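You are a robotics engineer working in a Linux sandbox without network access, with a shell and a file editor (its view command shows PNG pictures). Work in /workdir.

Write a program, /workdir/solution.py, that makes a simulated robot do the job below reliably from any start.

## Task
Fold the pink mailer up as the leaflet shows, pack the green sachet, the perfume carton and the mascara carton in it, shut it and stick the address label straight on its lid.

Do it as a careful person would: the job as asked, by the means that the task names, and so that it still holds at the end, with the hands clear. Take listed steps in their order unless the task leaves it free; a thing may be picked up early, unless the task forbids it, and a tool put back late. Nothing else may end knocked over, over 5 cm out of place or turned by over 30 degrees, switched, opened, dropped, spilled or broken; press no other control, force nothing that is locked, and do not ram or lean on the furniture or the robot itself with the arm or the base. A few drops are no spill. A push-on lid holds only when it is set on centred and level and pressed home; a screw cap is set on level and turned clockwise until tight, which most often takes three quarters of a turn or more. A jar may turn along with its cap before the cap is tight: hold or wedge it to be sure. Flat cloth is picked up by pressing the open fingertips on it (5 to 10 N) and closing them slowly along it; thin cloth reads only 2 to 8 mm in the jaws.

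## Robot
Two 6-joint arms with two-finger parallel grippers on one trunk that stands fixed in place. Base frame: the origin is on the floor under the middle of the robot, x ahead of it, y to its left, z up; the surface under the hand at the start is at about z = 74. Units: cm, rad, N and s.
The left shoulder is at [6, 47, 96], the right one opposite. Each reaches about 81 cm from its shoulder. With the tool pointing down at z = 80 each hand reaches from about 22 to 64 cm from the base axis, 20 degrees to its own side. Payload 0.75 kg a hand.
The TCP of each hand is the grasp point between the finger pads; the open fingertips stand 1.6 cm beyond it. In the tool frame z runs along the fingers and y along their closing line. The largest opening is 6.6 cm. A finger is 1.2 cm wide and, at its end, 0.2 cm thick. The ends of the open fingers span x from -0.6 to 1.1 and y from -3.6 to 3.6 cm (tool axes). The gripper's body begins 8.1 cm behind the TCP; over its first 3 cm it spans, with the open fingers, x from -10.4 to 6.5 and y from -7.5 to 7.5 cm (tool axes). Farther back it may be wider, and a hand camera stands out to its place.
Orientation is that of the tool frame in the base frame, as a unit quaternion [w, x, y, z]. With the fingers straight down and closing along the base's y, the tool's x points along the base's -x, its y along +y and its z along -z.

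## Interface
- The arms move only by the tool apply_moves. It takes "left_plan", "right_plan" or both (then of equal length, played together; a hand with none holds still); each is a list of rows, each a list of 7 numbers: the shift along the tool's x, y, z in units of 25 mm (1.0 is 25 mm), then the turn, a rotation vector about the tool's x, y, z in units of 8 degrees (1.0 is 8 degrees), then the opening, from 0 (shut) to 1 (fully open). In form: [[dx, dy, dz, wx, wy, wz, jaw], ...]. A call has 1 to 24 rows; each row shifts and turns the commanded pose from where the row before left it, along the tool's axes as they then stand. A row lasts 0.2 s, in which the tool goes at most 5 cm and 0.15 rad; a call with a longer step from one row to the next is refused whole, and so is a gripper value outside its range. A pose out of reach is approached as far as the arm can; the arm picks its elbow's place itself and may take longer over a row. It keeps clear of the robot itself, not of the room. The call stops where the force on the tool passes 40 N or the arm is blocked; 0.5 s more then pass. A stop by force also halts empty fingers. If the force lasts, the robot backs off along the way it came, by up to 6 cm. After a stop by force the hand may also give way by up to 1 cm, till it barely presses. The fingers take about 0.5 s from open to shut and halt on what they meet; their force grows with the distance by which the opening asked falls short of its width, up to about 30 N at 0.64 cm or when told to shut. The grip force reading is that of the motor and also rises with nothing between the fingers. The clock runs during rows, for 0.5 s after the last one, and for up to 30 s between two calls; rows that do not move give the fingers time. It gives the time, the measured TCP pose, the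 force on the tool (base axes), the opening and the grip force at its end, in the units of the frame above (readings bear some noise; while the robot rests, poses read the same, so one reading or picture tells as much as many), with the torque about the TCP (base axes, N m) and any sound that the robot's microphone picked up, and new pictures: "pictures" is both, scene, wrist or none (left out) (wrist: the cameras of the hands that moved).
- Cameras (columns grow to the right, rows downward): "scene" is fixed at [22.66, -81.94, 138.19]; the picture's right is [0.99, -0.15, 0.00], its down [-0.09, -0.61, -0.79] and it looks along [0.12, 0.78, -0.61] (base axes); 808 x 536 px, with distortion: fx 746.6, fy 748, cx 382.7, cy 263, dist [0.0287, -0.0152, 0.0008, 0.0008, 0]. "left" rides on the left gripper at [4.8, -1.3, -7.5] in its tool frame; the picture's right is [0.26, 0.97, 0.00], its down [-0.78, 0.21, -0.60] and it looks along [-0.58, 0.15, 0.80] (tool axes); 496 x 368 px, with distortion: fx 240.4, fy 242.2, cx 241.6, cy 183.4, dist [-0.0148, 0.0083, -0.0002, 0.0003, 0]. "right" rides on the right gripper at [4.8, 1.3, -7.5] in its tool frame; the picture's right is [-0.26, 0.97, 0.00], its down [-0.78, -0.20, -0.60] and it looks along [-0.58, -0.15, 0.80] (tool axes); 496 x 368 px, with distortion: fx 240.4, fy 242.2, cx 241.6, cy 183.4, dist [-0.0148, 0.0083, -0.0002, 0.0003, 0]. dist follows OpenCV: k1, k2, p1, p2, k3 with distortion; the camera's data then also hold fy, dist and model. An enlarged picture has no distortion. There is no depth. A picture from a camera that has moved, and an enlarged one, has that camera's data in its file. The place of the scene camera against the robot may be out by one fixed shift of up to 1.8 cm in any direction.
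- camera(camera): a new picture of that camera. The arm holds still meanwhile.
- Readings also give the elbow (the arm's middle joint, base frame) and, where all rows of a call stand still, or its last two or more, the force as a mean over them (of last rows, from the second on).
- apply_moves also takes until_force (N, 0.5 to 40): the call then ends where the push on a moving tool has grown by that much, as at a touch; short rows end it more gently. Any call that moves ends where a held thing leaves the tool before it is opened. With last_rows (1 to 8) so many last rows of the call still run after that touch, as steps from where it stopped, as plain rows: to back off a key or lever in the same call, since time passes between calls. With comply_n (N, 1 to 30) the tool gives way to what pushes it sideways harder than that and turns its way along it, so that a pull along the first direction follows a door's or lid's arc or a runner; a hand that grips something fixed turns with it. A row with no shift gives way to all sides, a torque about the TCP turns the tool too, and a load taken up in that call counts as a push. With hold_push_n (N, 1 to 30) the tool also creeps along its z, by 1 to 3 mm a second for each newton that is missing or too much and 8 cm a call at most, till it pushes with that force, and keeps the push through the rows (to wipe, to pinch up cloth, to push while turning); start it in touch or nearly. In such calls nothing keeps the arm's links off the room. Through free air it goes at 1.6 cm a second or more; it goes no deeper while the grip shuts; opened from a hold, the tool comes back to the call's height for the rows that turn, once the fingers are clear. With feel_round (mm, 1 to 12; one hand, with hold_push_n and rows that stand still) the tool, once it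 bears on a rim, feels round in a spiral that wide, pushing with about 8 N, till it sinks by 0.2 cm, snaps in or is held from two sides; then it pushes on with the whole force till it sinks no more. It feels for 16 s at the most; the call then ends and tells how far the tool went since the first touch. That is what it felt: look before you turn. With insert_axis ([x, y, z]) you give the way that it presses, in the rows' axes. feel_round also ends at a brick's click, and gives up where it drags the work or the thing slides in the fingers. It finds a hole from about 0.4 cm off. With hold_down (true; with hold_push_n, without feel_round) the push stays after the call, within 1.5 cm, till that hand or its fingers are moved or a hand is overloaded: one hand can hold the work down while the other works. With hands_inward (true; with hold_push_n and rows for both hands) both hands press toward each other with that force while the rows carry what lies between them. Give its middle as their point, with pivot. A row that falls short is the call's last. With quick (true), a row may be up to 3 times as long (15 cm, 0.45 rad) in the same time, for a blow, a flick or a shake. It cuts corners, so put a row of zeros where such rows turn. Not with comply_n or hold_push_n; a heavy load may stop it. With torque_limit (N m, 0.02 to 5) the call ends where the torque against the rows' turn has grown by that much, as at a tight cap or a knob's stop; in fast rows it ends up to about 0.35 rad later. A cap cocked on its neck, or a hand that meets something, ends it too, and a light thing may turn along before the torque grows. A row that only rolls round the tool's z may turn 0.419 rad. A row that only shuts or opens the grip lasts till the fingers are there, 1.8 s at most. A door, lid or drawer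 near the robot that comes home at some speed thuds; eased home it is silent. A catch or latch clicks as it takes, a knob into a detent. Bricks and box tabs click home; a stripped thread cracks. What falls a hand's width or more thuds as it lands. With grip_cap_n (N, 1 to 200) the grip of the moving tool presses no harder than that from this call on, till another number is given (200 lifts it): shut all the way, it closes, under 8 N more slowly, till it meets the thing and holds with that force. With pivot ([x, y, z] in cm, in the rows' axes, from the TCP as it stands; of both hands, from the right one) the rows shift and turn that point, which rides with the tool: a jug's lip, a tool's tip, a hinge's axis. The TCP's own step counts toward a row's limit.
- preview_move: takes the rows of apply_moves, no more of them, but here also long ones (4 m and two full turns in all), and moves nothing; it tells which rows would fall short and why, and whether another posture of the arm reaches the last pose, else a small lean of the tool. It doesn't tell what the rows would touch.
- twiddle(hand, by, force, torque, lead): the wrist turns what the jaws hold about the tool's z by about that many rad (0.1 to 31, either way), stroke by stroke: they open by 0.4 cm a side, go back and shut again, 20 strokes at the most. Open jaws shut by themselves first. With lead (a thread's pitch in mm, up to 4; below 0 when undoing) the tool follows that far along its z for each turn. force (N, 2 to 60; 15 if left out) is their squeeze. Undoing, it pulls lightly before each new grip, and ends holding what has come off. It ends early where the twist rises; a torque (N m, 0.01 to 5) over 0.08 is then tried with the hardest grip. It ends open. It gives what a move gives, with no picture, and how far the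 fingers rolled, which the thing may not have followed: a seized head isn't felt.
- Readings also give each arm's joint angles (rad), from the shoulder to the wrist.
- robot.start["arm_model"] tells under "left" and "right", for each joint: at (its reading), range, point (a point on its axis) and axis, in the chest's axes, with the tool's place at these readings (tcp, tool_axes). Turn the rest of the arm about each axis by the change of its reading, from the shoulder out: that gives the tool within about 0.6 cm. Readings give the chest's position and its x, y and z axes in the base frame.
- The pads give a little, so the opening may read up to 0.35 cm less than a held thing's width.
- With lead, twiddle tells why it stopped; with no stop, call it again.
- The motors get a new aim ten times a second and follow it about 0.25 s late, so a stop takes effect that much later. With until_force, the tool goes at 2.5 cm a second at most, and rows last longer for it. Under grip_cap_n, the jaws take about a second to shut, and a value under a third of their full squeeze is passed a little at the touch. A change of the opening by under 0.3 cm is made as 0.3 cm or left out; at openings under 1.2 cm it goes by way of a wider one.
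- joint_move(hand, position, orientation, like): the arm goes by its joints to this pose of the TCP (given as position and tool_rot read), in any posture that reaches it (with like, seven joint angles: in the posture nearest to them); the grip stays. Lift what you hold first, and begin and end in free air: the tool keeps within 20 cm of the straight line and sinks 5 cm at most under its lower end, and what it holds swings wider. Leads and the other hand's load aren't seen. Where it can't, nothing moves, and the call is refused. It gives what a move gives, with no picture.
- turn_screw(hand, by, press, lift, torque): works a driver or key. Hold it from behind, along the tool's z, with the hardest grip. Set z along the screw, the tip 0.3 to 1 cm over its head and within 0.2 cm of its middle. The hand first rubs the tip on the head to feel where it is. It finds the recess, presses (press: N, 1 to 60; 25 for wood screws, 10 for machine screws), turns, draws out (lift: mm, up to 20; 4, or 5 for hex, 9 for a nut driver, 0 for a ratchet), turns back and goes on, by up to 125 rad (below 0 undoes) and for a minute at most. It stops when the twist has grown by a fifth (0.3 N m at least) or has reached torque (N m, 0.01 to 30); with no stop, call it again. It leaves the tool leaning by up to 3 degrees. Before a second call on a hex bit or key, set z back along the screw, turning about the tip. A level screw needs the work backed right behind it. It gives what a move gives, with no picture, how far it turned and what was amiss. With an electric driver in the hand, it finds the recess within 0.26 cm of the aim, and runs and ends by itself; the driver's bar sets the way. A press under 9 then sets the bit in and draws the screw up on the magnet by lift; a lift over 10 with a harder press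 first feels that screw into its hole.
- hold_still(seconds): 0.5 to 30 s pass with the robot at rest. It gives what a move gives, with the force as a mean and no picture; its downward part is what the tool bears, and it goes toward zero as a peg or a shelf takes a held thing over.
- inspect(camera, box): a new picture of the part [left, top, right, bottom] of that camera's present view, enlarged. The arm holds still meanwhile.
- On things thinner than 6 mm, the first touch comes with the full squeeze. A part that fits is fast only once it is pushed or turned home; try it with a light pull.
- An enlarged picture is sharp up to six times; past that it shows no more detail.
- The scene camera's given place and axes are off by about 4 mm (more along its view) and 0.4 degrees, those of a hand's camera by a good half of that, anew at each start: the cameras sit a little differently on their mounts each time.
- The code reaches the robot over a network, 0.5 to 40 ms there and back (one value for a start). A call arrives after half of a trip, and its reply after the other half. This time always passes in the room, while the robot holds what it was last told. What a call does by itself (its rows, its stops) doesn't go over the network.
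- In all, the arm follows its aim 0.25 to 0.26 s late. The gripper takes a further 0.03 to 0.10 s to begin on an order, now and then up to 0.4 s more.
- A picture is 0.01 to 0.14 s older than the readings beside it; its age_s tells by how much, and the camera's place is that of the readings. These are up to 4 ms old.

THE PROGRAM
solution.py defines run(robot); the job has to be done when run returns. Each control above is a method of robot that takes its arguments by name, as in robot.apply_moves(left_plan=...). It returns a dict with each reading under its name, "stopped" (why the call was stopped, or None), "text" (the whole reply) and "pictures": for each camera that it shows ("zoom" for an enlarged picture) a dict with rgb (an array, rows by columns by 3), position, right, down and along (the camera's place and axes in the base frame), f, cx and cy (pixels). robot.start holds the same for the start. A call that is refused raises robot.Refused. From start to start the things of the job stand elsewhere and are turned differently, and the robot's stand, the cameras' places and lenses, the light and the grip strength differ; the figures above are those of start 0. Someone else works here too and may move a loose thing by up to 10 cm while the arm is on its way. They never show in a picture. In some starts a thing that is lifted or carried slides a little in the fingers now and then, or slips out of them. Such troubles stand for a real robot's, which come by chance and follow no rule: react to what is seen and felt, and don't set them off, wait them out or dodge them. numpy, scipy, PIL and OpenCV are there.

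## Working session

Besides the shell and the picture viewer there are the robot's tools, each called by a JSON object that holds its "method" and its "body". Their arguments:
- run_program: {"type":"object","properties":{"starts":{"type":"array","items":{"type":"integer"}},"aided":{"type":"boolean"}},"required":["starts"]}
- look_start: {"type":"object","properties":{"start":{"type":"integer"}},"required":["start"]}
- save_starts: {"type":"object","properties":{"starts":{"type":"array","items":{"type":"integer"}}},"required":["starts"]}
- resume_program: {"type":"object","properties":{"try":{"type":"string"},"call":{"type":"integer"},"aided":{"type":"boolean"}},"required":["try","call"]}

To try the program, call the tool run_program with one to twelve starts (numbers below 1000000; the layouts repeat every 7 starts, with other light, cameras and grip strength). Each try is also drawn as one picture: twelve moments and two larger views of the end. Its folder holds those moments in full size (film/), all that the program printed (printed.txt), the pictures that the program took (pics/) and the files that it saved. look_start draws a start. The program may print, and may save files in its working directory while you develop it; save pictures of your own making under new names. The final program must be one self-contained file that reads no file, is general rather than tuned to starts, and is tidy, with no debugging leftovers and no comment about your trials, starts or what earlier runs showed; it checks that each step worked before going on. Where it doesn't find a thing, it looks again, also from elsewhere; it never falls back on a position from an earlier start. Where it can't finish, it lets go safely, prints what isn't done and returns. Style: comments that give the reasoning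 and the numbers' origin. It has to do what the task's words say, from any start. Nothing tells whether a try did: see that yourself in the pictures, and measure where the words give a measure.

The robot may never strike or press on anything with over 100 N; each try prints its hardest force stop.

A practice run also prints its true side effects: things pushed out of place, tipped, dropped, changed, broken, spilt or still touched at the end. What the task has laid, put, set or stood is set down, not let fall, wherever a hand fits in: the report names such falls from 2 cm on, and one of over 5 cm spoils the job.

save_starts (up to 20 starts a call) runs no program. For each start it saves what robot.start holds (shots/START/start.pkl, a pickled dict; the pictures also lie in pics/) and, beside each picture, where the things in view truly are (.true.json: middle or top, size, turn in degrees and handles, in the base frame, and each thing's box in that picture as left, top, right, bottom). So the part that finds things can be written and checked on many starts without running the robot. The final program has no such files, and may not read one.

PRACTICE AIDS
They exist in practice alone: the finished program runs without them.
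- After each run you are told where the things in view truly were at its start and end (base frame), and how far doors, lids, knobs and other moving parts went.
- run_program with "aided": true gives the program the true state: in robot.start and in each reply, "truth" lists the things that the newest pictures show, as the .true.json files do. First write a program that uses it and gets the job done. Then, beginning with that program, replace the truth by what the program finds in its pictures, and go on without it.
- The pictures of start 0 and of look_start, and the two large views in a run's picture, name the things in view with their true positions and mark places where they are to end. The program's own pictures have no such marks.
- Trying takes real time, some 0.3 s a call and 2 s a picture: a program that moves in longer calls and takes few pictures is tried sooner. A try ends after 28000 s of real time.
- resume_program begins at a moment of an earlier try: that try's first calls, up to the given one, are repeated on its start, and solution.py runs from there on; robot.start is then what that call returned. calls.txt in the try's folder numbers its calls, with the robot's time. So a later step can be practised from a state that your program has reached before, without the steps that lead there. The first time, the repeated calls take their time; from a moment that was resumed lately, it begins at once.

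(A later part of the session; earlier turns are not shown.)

```bash
cd /workdir/dev; cat p5_rig.py p5b_park.py p9_job.py p7_shut.py
```

```text
class Blocked(Exception):
    """The robot stopped a move before its end."""


# A waypoint in the base frame: the place midway between the fingertips, the tool's axes, the opening,
# the push wanted on the surroundings (N), and the most the tips may travel in a row on the way there.
Way = namedtuple("Way", "tip R jaw push step")


class Rig:
    """Moves the true fingertips along waypoints, through the estimated errors of the arms."""

    def __init__(self, robot):
        self.robot, self.last, self.belief, self.clicks = robot, robot.start, Belief(), 0
        self.white = {name: table_colour(picture) for name, picture in robot.start["pictures"].items()}
        self.fingers, self.empty_grip = True, 0.0       # both are the left hand's, measured by calibrate()
        self.command = {hand: read_pose(self.last, hand) for hand in HANDS}
        self.jaw = dict.fromkeys(HANDS, 1.0)
        self.q, self.lag, self.way, self.rows = {}, {}, {}, {}
        self.drop_plans()

    def drop_plans(self):
        """Forget what is queued; the next waypoints start from where the hands are."""
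        for hand in HANDS:
            self.q[hand], self.lag[hand], self.rows[hand] = read_joints(self.last, hand), np.zeros(6), []
            self.way[hand] = Way(*self.pose(hand), self.jaw[hand], np.zeros(3), 1)

    def pose(self, hand):
        p, R = true_chain(hand, read_joints(self.last, hand), self.belief.x)[:2]
        return p + R @ TIP, R

    def frame(self):
        x, y, yaw = self.belief.x[:3]
        return vec(x, y, TABLE), rz(yaw)

    def folds(self, hand):
        """The fold angles in degrees, those of the side panels being the ones on this hand's side."""
        return {name.replace(hand + " ", ""): deg(self.belief.x[5 + i]) for i, name in enumerate(NAMES) if i}

    def width(self, hand):
        return self.last[hand + "_grip_width"]

    def expect(self, hand, **folds):
        for name, angle in folds.items():
            self.belief.expect(panel_index(hand, name.replace("_", " ")), rad(angle))

    def settle(self, hand, **folds):
        for name, angle in folds.items():
            self.belief.settle(panel_index(hand, name.replace("_", " ")), rad(angle))

    def expect_pose(self, pose):
        self.belief.x[:3] = pose

    def at(self, hand, place, lean, jaw, finger=0, push=(0, 0, 0), step=4.0, frame=None):
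        """A waypoint in the mailer's frame, mirrored so that one description serves both hands.

        place and push are (toward the lid, toward this hand's side, up from the table). lean is
        (azimuth, tilt, roll) as for tool(), the azimuth counted from the lid's direction toward the
        other hand's side. finger 1 or -1 puts that finger's tip at the place; with roll 90, finger 1
        is the lower one."""
        origin, B = frame or self.frame()
        s = SIDE[hand]
        mirror = np.diag([1, s, 1])
        R = B @ mirror @ (tool(*lean) if isinstance(lean, tuple) else lean) @ mirror
        tip = origin + B @ (vec(*place) * (1, s, 1)) - R[:, 1] * s * finger * HALF_OPEN * jaw
        return Way(tip, R, jaw, B @ (vec(*push) * (1, s, 1)), step)

    def motor_angles(self, hand, tip, R):
        """The joint readings at which the true fingertips are at this pose."""
        e = self.belief.x[ARM[hand]]
        B, S = rotv(e[9:12]), SHOULDER[hand]
        q = joints(hand, S + (tip - R @ TIP - S - e[6:9]) @ B, B.T @ R)
        q -= e[:6]
        if abs(q[5]) > 2.6 and q[5] * self.q[hand][5] < -5:     # just past the stop: stay there rather than spin round
            q[5] = np.sign(self.q[hand][5]) * HIGHEST[5]
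        q = np.clip(q, LOWEST, HIGHEST)
        if norm(true_chain(hand, q, self.belief.x)[0] + R @ TIP - tip) > 3:
            self.drop_plans()
            raise Blocked(f"the {hand} hand cannot reach {tip.round(1)}")
        return q

    def add_row(self, hand, tip, R, jaw, push):
        q = self.motor_angles(hand, tip, R)
        # Friction leaves each joint behind its command by LAG, and a push bends it by torque / STIFFNESS.
        self.lag[hand] = np.clip(self.lag[hand] + 2 * (q - self.q[hand]), -LAG, LAG)
        self.q[hand] = q
        points, axes = chain(hand, q)[2:]
        bent = q + self.lag[hand] - SAG + np.cross(axes, (tip - points) / 100) @ push / STIFFNESS
        goal = chain(hand, np.clip(bent, LOWEST, HIGHEST))[:2]
        self.rows[hand].append((*goal, float(jaw)))

    def queue(self, hand, path):
        """The tips go in straight lines. The tool turns as the joints would, which keeps the wrist in its range."""
        for b in path:
            a = self.way[hand]
            start, end = self.motor_angles(hand, a.tip, a.R), self.motor_angles(hand, b.tip, b.R)

            def axes(t):
                return true_chain(hand, start + (end - start) * t, self.belief.x)[1]

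            turn = max(6 * norm(logr(axes(t / 6).T @ axes((t + 1) / 6))) for t in range(6))
            count = int(max(norm(b.tip - a.tip) / b.step, turn / 0.135, abs(end - start).max() / 0.25, norm(b.push - a.push) / 8) - 1e-6) + 1
            for t in np.arange(1, count + 1) / count:
                tip, jaw, push = (u + (v - u) * t for u, v in ((a.tip, b.tip), (a.jaw, b.jaw), (a.push, b.push)))
                self.add_row(hand, tip, axes(t), np.clip(jaw, 0, 1), push)
            self.way[hand] = b

    def plan(self, ways):
        """Queue {hand: waypoints}; the hands set out together, after all that was queued before."""
        for hand, path in ways.items():
            self.queue(hand, path)
        self.pause(0)

    def pause(self, rows):
        length = max(map(len, self.rows.values())) + rows
        for hand, queued in self.rows.items():
            queued += [queued[-1] if queued else (*self.command[hand], float(self.way[hand].jaw))] * (length - len(queued))

    def call(self, name, **arguments):
        reply = getattr(self.robot, name)(**arguments)
        self.last = {**self.last, "pictures": {}, **reply}
        self.clicks += sum(line.count("click") for line in reply["text"].splitlines() if line.startswith("heard"))
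        return reply

    def steps_to(self, goals):
        """Rows that take both commanded poses to these, split so that none passes 5 cm or 0.15 rad."""
        moves = {hand: (goals[hand][0] - p, logr(A.T @ goals[hand][1])) for hand, (p, A) in self.command.items()}
        parts = int(max(max(norm(shift) / 4.9, norm(turn) / 0.148) for shift, turn in moves.values())) + 1
        rows = [{hand: [*map(float, shift @ self.command[hand][1] @ rotv(turn * i / parts) / 2.5 / parts),
                        *map(float, deg(turn) / 8 / parts), goals[hand][2]] for hand, (shift, turn) in moves.items()} for i in range(parts)]
        return rows

    def play(self, pictures=None, chunk=24, carrying=False, **options):
        """Send the queued rows. A picture is up to 0.14 s older than its readings, so a still row precedes it."""
        self.pause(1 if pictures else 0)
        todo = [dict(zip(HANDS, goals)) for goals in zip(*(self.rows[hand] for hand in HANDS))]
        self.rows, slides = {hand: [] for hand in HANDS}, 0
        while todo:
            rows, done, before = [], [], self.command
            for goals in todo:
                more = self.steps_to(goals)
                if rows and len(rows) + len(more) > chunk:
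                    break
                rows += more
                done.append(len(rows))
                self.command = {hand: goals[hand][:2] for hand in HANDS}
            if pictures and len(done) == len(todo):
                options["pictures"] = pictures
            try:
                reply = self.call("apply_moves", **{hand + "_plan": [row[hand] for row in rows] for hand in HANDS}, **options)
            except self.robot.Refused as refusal:
                self.command = before
                self.drop_plans()
                raise Blocked(str(refusal))
            trouble = reply["stopped"] or ("out of reach" in reply["text"] and "a pose was out of reach")
            stop = re.search(r"stopped in row (\d+)", reply["text"])
            last = min(int(stop[1]), len(rows)) if stop else len(rows)
            self.jaw = {hand: rows[max(last - 1, 0)][hand][6] for hand in HANDS}
            if trouble:
                # After a stop the robot takes the measured poses as the commanded ones.
                self.command = {hand: read_pose(self.last, hand) for hand in HANDS}
                done, slides = [n for n in done if n < last], slides + 1
                # Card that slides between the fingers while it is being folded is no mishap: go on from here.
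                if carrying or "left the tool" not in trouble or slides > 4:
                    self.drop_plans()
                    raise Blocked(trouble)
            todo = todo[len(done):]

    def views(self):
        """The newest pictures by camera, each aimed as the estimate has it."""
        views = {name: View(picture, self.white[name], *((name, read_joints(self.last, name)) if name in HANDS else ()))
                 for name, picture in self.last["pictures"].items()}
        for view in views.values():
            aim(view, self.belief.x)
        return views

    def glance(self, **options):
        """Finish the queued moves and take pictures."""
        self.play("both", **options)
        return self.views()

    def look(self, **options):
        """Finish the queued moves and bring the estimate of the mailer up to date."""
        self.belief.track(list(self.glance(**options).values()))


class Unfinished(Exception):
    """A step of the job could not be done."""


OTHER = {"left": "right", "right": "left"}
ramp = np.interp
# Place and lean from which each hand's camera sees the whole box, clear of the open lid and of the goods;
# the second pair looks from further forward, for what the first does not show.
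OUTLOOKS = (((-2, 23, 17), (90, 8, 0)), ((-7, 18, 19), (70, 0, 0)))


def rise(rig, hand, height):
    """Waypoints that let a push off gently and then lift the hand."""
    way = rig.way[hand]
    return [way._replace(tip=way.tip + UP * z, push=np.zeros(3), step=step) for z, step in ((1, 1), (height, 3))]


def park(rig, place=OUTLOOKS[0][0], lean=OUTLOOKS[0][1]):
    """Lift both hands over the walls, take them out to their sides before they turn, and look."""
    origin, axes = rig.frame()
    for hand in HANDS:
        u, v, z = (rig.way[hand].tip - origin) @ axes * (1, SIDE[hand], 1)
        if z < 9 or rig.way[hand].push.any():
            rig.queue(hand, rise(rig, hand, max(10 - z, 1)))
        if v < 17:
            clear = rig.at(hand, (u + 0.5 * (place[0] - u) * (u < 5), 17, max(z, 13)), lean, 1)
            rig.queue(hand, [rig.way[hand]._replace(tip=clear.tip, step=4)])
        rig.queue(hand, [rig.at(hand, place, lean, 1)])
    rig.look()


def back_off(rig):
    """After a stop: ease the grips and draw the fingers back along their own length."""
    for hand in HANDS:
        way = rig.way[hand]._replace(jaw=min(1, (rig.width(hand) + 2) / (2 * HALF_OPEN)), push=np.zeros(3))
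        rig.queue(hand, [way, way, way, way._replace(tip=way.tip - 5 * way.R[:, 2] + UP, step=1.5)])
    rig.play(grip_cap_n=200)


def withdraw(rig, blocked=False):
    """Park and look, also after a stop. A fold that was worked on and does not show calls for a second outlook."""
    for _ in range(3):
        try:
            if blocked:
                back_off(rig)
            park(rig)
            if rig.belief.unseen():
                park(rig, *OUTLOOKS[1])
            return
        except Blocked as stop:
            print("stopped while withdrawing:", stop)
            blocked = True
    raise Unfinished("the hands could not be taken clear")


def achieve(rig, goal, done, *steps, tries=3):
    """Do the steps, each from the parked hands, until done() confirms the goal in a fresh look."""
    for _ in range(tries):
        if done():
            return
        try:
            for step in steps:
                step(rig)
                withdraw(rig)
        except Blocked as stop:
            print(f"trouble with {goal}: {stop}")
            withdraw(rig, blocked=True)
    if not done():
        raise Unfinished(goal)


def calibrate(rig):
    """Find the flat blank. Its known outline, seen in several postures, gives the errors of arms and cameras."""
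    belief, views = rig.belief, rig.views()
    for hand in HANDS:
        belief.sight_fingers(views[hand])
    for spread in (14, 26, None):
        views = list(views.values())
        for view in views:
            aim(view, belief.x)
        area, belief.x[:3] = best_match(views, [view.evidence for view in views], 2 * HALF, [(outline, 1) for outline in OUTLINE])
        if area > 500:      # half of the blank's area, seen by one camera
            break
        if spread is None:
            raise Unfinished("finding the mailer")
        rig.plan({hand: [rig.at(hand, (38, spread, 24), (90, 0, 0), 1, frame=(TABLE * UP, np.eye(3)))] for hand in HANDS})
        views = rig.glance()
    # The hands' cameras start out up to 9 degrees from where they are read, so they are turned onto the blank first.
    turns = [belief.swivel(view, 9 if view.hand else 2) for view in views]
    belief.x, belief.cov = belief.fit(views, None, turns, (1.5, 1.2, 1, 0.8, 0.6, 0.4, 0.3, 0.2, 0.2))
    for place, lean in (((4, 13, 16), (90, 15, 90)), ((4, 12, 14), (90, 60, 170)), ((2, 14, 15), (90, 8, 0))):
        rig.plan({hand: [rig.at(hand, place, lean, 1, frame=(rig.frame()[0], np.eye(3)))] for hand in HANDS})
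        views = rig.glance()
        rig.fingers &= views["left"].robot > 0
        views = list(views.values())
        belief.x, belief.cov = belief.fit(views, None, [belief.swivel(view, 4) for view in views])
    rig.fingers = cv2.dilate(rig.fingers.astype(np.uint8), np.ones((9, 9), np.uint8)) > 0
    rig.plan({"left": [rig.way["left"]._replace(jaw=0)]})
    rig.pause(4)
    rig.play()
    rig.empty_grip = rig.last["left_gripper_force"]


def fold_at_least(rig, hand, **least):
    folds = rig.folds(hand)
    return all(folds[name.replace("_", " ")] >= angle for name, angle in least.items())


def place_blank(rig):
    calibrate(rig)
    withdraw(rig)
    achieve(rig, "squaring the blank up", lambda: norm((rig.belief.x[:3] - BENCH) * (1, 1, 20)) < 1, square_up, tries=5)


def raise_walls(rig):
    achieve(rig, "creasing the front wall", partial(fold_at_least, rig, "left", front=2.5), crease_front)
    achieve(rig, "the back wall", partial(fold_at_least, rig, "left", back=60), crease_wing, raise_back)
    achieve(rig, "the front wall", partial(fold_at_least, rig, "left", front=60), raise_front)


def tuck_ears(rig):
    for hand in HANDS:
        done = partial(fold_at_least, rig, hand, front_ear=EAR_IN, back_ear=EAR_IN)
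        achieve(rig, f"the {hand} ears", done, partial(fold_ears, hand=hand))
    achieve(rig, "setting the walls upright", partial(fold_at_least, rig, "left", front=81, back=78), partial(straighten, hand="right"))


def lock_wall(rig, hand):
    clicks = rig.clicks
    achieve(rig, f"the {hand} side wall", lambda: rig.clicks >= clicks + 2 and fold_at_least(rig, hand, outer=82),
            partial(fold_side, hand=hand), tries=5)
    rig.settle(hand, outer=89.6, top=82, inner=97.3, front_ear=89.5, back_ear=89.5)


def shut(rig):
    def creased():
        return all(fold_at_least(rig, hand, wing=85, flap=40, lid=12) for hand in HANDS)

    achieve(rig, "creasing the lid, its wings and its flap", creased, crease_top)
    achieve(rig, "shutting the lid", partial(fold_at_least, rig, "left", lid=82), partial(shut_lid, hand="left"))


def label(rig):
    achieve(rig, "sticking the label", lambda: label_on_lid(rig) is not None, stick_label)
    print("the label lies at u, v = %.1f, %.1f cm on the lid, turned by %.0f degrees" % tuple(label_on_lid(rig)))


JOB = [("square the blank up", place_blank), ("raise the front and back walls", raise_walls), ("fold the ears in", tuck_ears),
       *((f"lock the {hand} side wall", partial(lock_wall, hand=hand)) for hand in ("right", "left")),
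       *((f"pack the {good.name}", partial(pack_good, good=good)) for good in (SACHET, PERFUME, MASCARA)),
       ("shut the mailer", shut), ("stick the label on", label)]


def run(robot):
    rig = Rig(robot)
    for number, (name, step) in enumerate(JOB):
        try:
            step(rig)
        except (Unfinished, Blocked) as trouble:
            print("gave up on", trouble)
            print("not done:", "; ".join(name for name, _ in JOB[number:]))
            if isinstance(trouble, Blocked):
                with suppress(Unfinished):
                    withdraw(rig, blocked=True)
            return
        print("done:", name)


SHUTTING_PLACE = vec(35, 0, 0)


def flap_way(rig, hand, folds, angle, jaw, beyond=0.0, step=1.5):
    p, R = locate({**folds, "flap": angle}, "flap", 23.9 + beyond, 2.5 + 0.3 * beyond)
    return rig.at(hand, p, R @ tool(162, 90, 90), jaw, push=(0, 0, -3 * (jaw == 0)), step=step)


def grip_flap(rig, hand):
    at = partial(flap_way, rig, hand, rig.folds(hand), rig.folds(hand)["flap"])
    rig.plan({hand: [rig.at(hand, (3, 15, 24), (90, 30, 0), 1), at(1, 6, 4), at(1, step=2)],
              OTHER[hand]: [rig.at(OTHER[hand], (-2, 20, 16), (90, 50, 180), 1)]})
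    rig.play()
    rig.plan({hand: [at(0.4), at(0)]})
    rig.pause(2)
    rig.look()
    check_pinch(rig, hand, 1, "the tuck flap")


def crease_flap(rig, hand):
    at = partial(flap_way, rig, hand, rig.folds(hand))
    rig.plan({hand: [at(angle, 0) for angle in (15, 30, 50, 70, 88, 105) if angle > rig.folds(hand)["flap"]]})
    rig.expect(hand, flap=105)
    rig.play(chunk=7)
    rig.call("hold_still", seconds=3)
    rig.plan({hand: [at(85, 0), at(58, 0), at(58, 0.5)]})
    rig.pause(1)
    rig.plan({hand: [at(58, 0.5, 6.5, 2), rig.at(hand, (-2, 19, 22), (90, 45, 90), 1), rig.at(hand, (6, 20, 18), (90, 55, 180), 1)]})
    rig.expect(hand, flap=56)
    rig.look()


def wing_way(rig, hand, folds, angle, width, clear=0.0, force=0.0, step=1.2):
    p, R = locate({**folds, "wing": angle}, "wing", 17.6, 8.18 + 3.8, HALF + clear)
    lean = locate(folds, "lid", 0, 0)[1] @ tool(ramp(angle, (60, 130), (125, 112)), 90, 270)
    return rig.at(hand, p, lean, width / (2 * HALF_OPEN), 1, force * R[:, 2], step)


def squeeze_wing(rig, hand):
    folds = rig.folds(hand)
    at, start = partial(wing_way, rig, hand, folds), folds["wing"]
    first = at(start, 6.2, 2.2, step=3)
    rig.plan({hand: [first._replace(tip=first.tip - 7 * first.R[:, 2], step=4), first]})
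    rig.play()
    angles = [start] + [angle for angle in (25, 45, 65, 90, 110, 130, 150) if angle > start]
    rig.plan({hand: [at(angle, ramp(angle, (100, 150), (6.2, 4)), force=2) for angle in angles]})
    rig.expect(hand, wing=150)
    rig.play(chunk=4)
    rig.plan({hand: [at(172, 0.8)._replace(jaw=0, push=-3 * UP)]})
    rig.pause(2)
    rig.expect(hand, wing=172)
    rig.look()
    check_pinch(rig, hand, 2, "the lid's wing")


def crease_lid(rig):
    folds = rig.folds("left")

    def held(hand, angle):
        return wing_way(rig, hand, {**folds, "lid": angle}, 172, 0.8)._replace(jaw=0, push=-4 * UP)

    rig.plan({hand: [held(hand, angle) for angle in (12, 24, 40, 56) if angle > folds["lid"]] for hand in HANDS})
    rig.expect("left", lid=56)
    rig.play(chunk=5)
    rig.call("hold_still", seconds=6)
    folds["lid"] = 33
    start = rig.belief.x[:3].copy()
    for t in np.linspace(0.25, 1, 4):
        rig.expect_pose(start + (SHUTTING_PLACE - start) * t)
        rig.plan({hand: [held(hand, ramp(t, (0, 1), (56, 33)))._replace(step=2)] for hand in HANDS})
    rig.expect("left", lid=33)
    rig.play()
    for angle, width in ((150, 4), (120, 5.5), (90, 6.2)):
        rig.plan({hand: [wing_way(rig, hand, folds, angle, width)] for hand in HANDS})
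        for hand in HANDS:
            rig.expect(hand, wing=angle)
        rig.play()
    rig.plan({hand: [rig.way[hand]._replace(tip=rig.way[hand].tip - 7 * rig.way[hand].R[:, 2], step=2)] for hand in HANDS})
    for hand in HANDS:
        rig.expect(hand, lid=27, wing=103)


def crease_top(rig):
    grip_flap(rig, "left")
    squeeze_wing(rig, "right")
    crease_flap(rig, "left")
    squeeze_wing(rig, "left")
    crease_lid(rig)


def shut_lid(rig, hand):
    folds, other = rig.folds(hand), OTHER[hand]

    def corner(lid, flap, clear=0.0, back=0.0, down=0.0, step=1.0):
        """One fingertip on the lid, the other on the flap."""
        a = locate({**folds, "lid": lid, "flap": flap}, "flap", 22.8 + 3.4, -1, HALF)[0]
        b = locate({**folds, "lid": lid}, "lid", 22.8 - 3, -1, HALF)[0]
        lean = ry(-np.arctan2(*(b - a)[[2, 0]])) @ tool(90, 20, 0)
        return rig.at(hand, b - clear * lean[:, 2], lean, norm(b - a) / (2 * HALF_OPEN), 1, (back, 0, -down), step)

    def on_lid(lid, lean, width, down=0.0, clear=0.0, step=1.0):
        b = locate({**folds, "lid": lid}, "lid", 22.8 - 3, -1, HALF)[0]
        return rig.at(hand, b + clear * UP, ry(-rad(lean)) @ tool(90, 20, 0), width / (2 * HALF_OPEN), 1, (0, 0, -down), step)

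    def stop(clear, force=0.0, v=0.0, step=3.0):
        return rig.at(other, (6.1 + clear, v + 2, 4 + 0.4 * v), (110, 62, 0), 0, push=(-force, 0, 0), step=step)

    rig.plan({other: [rig.at(other, (3, 19, 17), (90, 45, 0), 0), stop(2, v=12), stop(2), stop(0.2, step=1)],
              hand: [rig.at(hand, (-2, 14, 22), (90, 20, 0), 1)] + [corner(folds["lid"], folds["flap"], clear, step=3) for clear in (4, 0.5)]})
    rig.play()
    for lid, flap, back, down in ((42, 70, 0, 2), (48, 85, 2, 3), (52, 100, 5, 4), (55, 115, 7, 4), (62, 118, 7, 4), (70, 118, 7, 4)):
        rig.plan({hand: [corner(lid, flap, 0, back, down)], other: [stop(0.2, 0.7 * back)]})
        rig.expect(hand, lid=lid, flap=flap)
        rig.play()
    rig.plan({hand: [on_lid(71, 15, 5.5, 4)], other: [stop(0.2)]})
    rig.expect(hand, flap=100)
    rig.play()
    for lid, down in ((80, 5), (88, 6), (92, 8)):
        rig.plan({hand: [on_lid(lid, 5, 6.6, down)]})
        rig.expect(hand, lid=lid, flap=90)
        rig.play()
    rig.call("hold_still", seconds=6)
    rig.plan({hand: [on_lid(90, 5, 6.6, 0, clear) for clear in (0, 2, 8)], other: [stop(2), stop(2, v=12)]})
```

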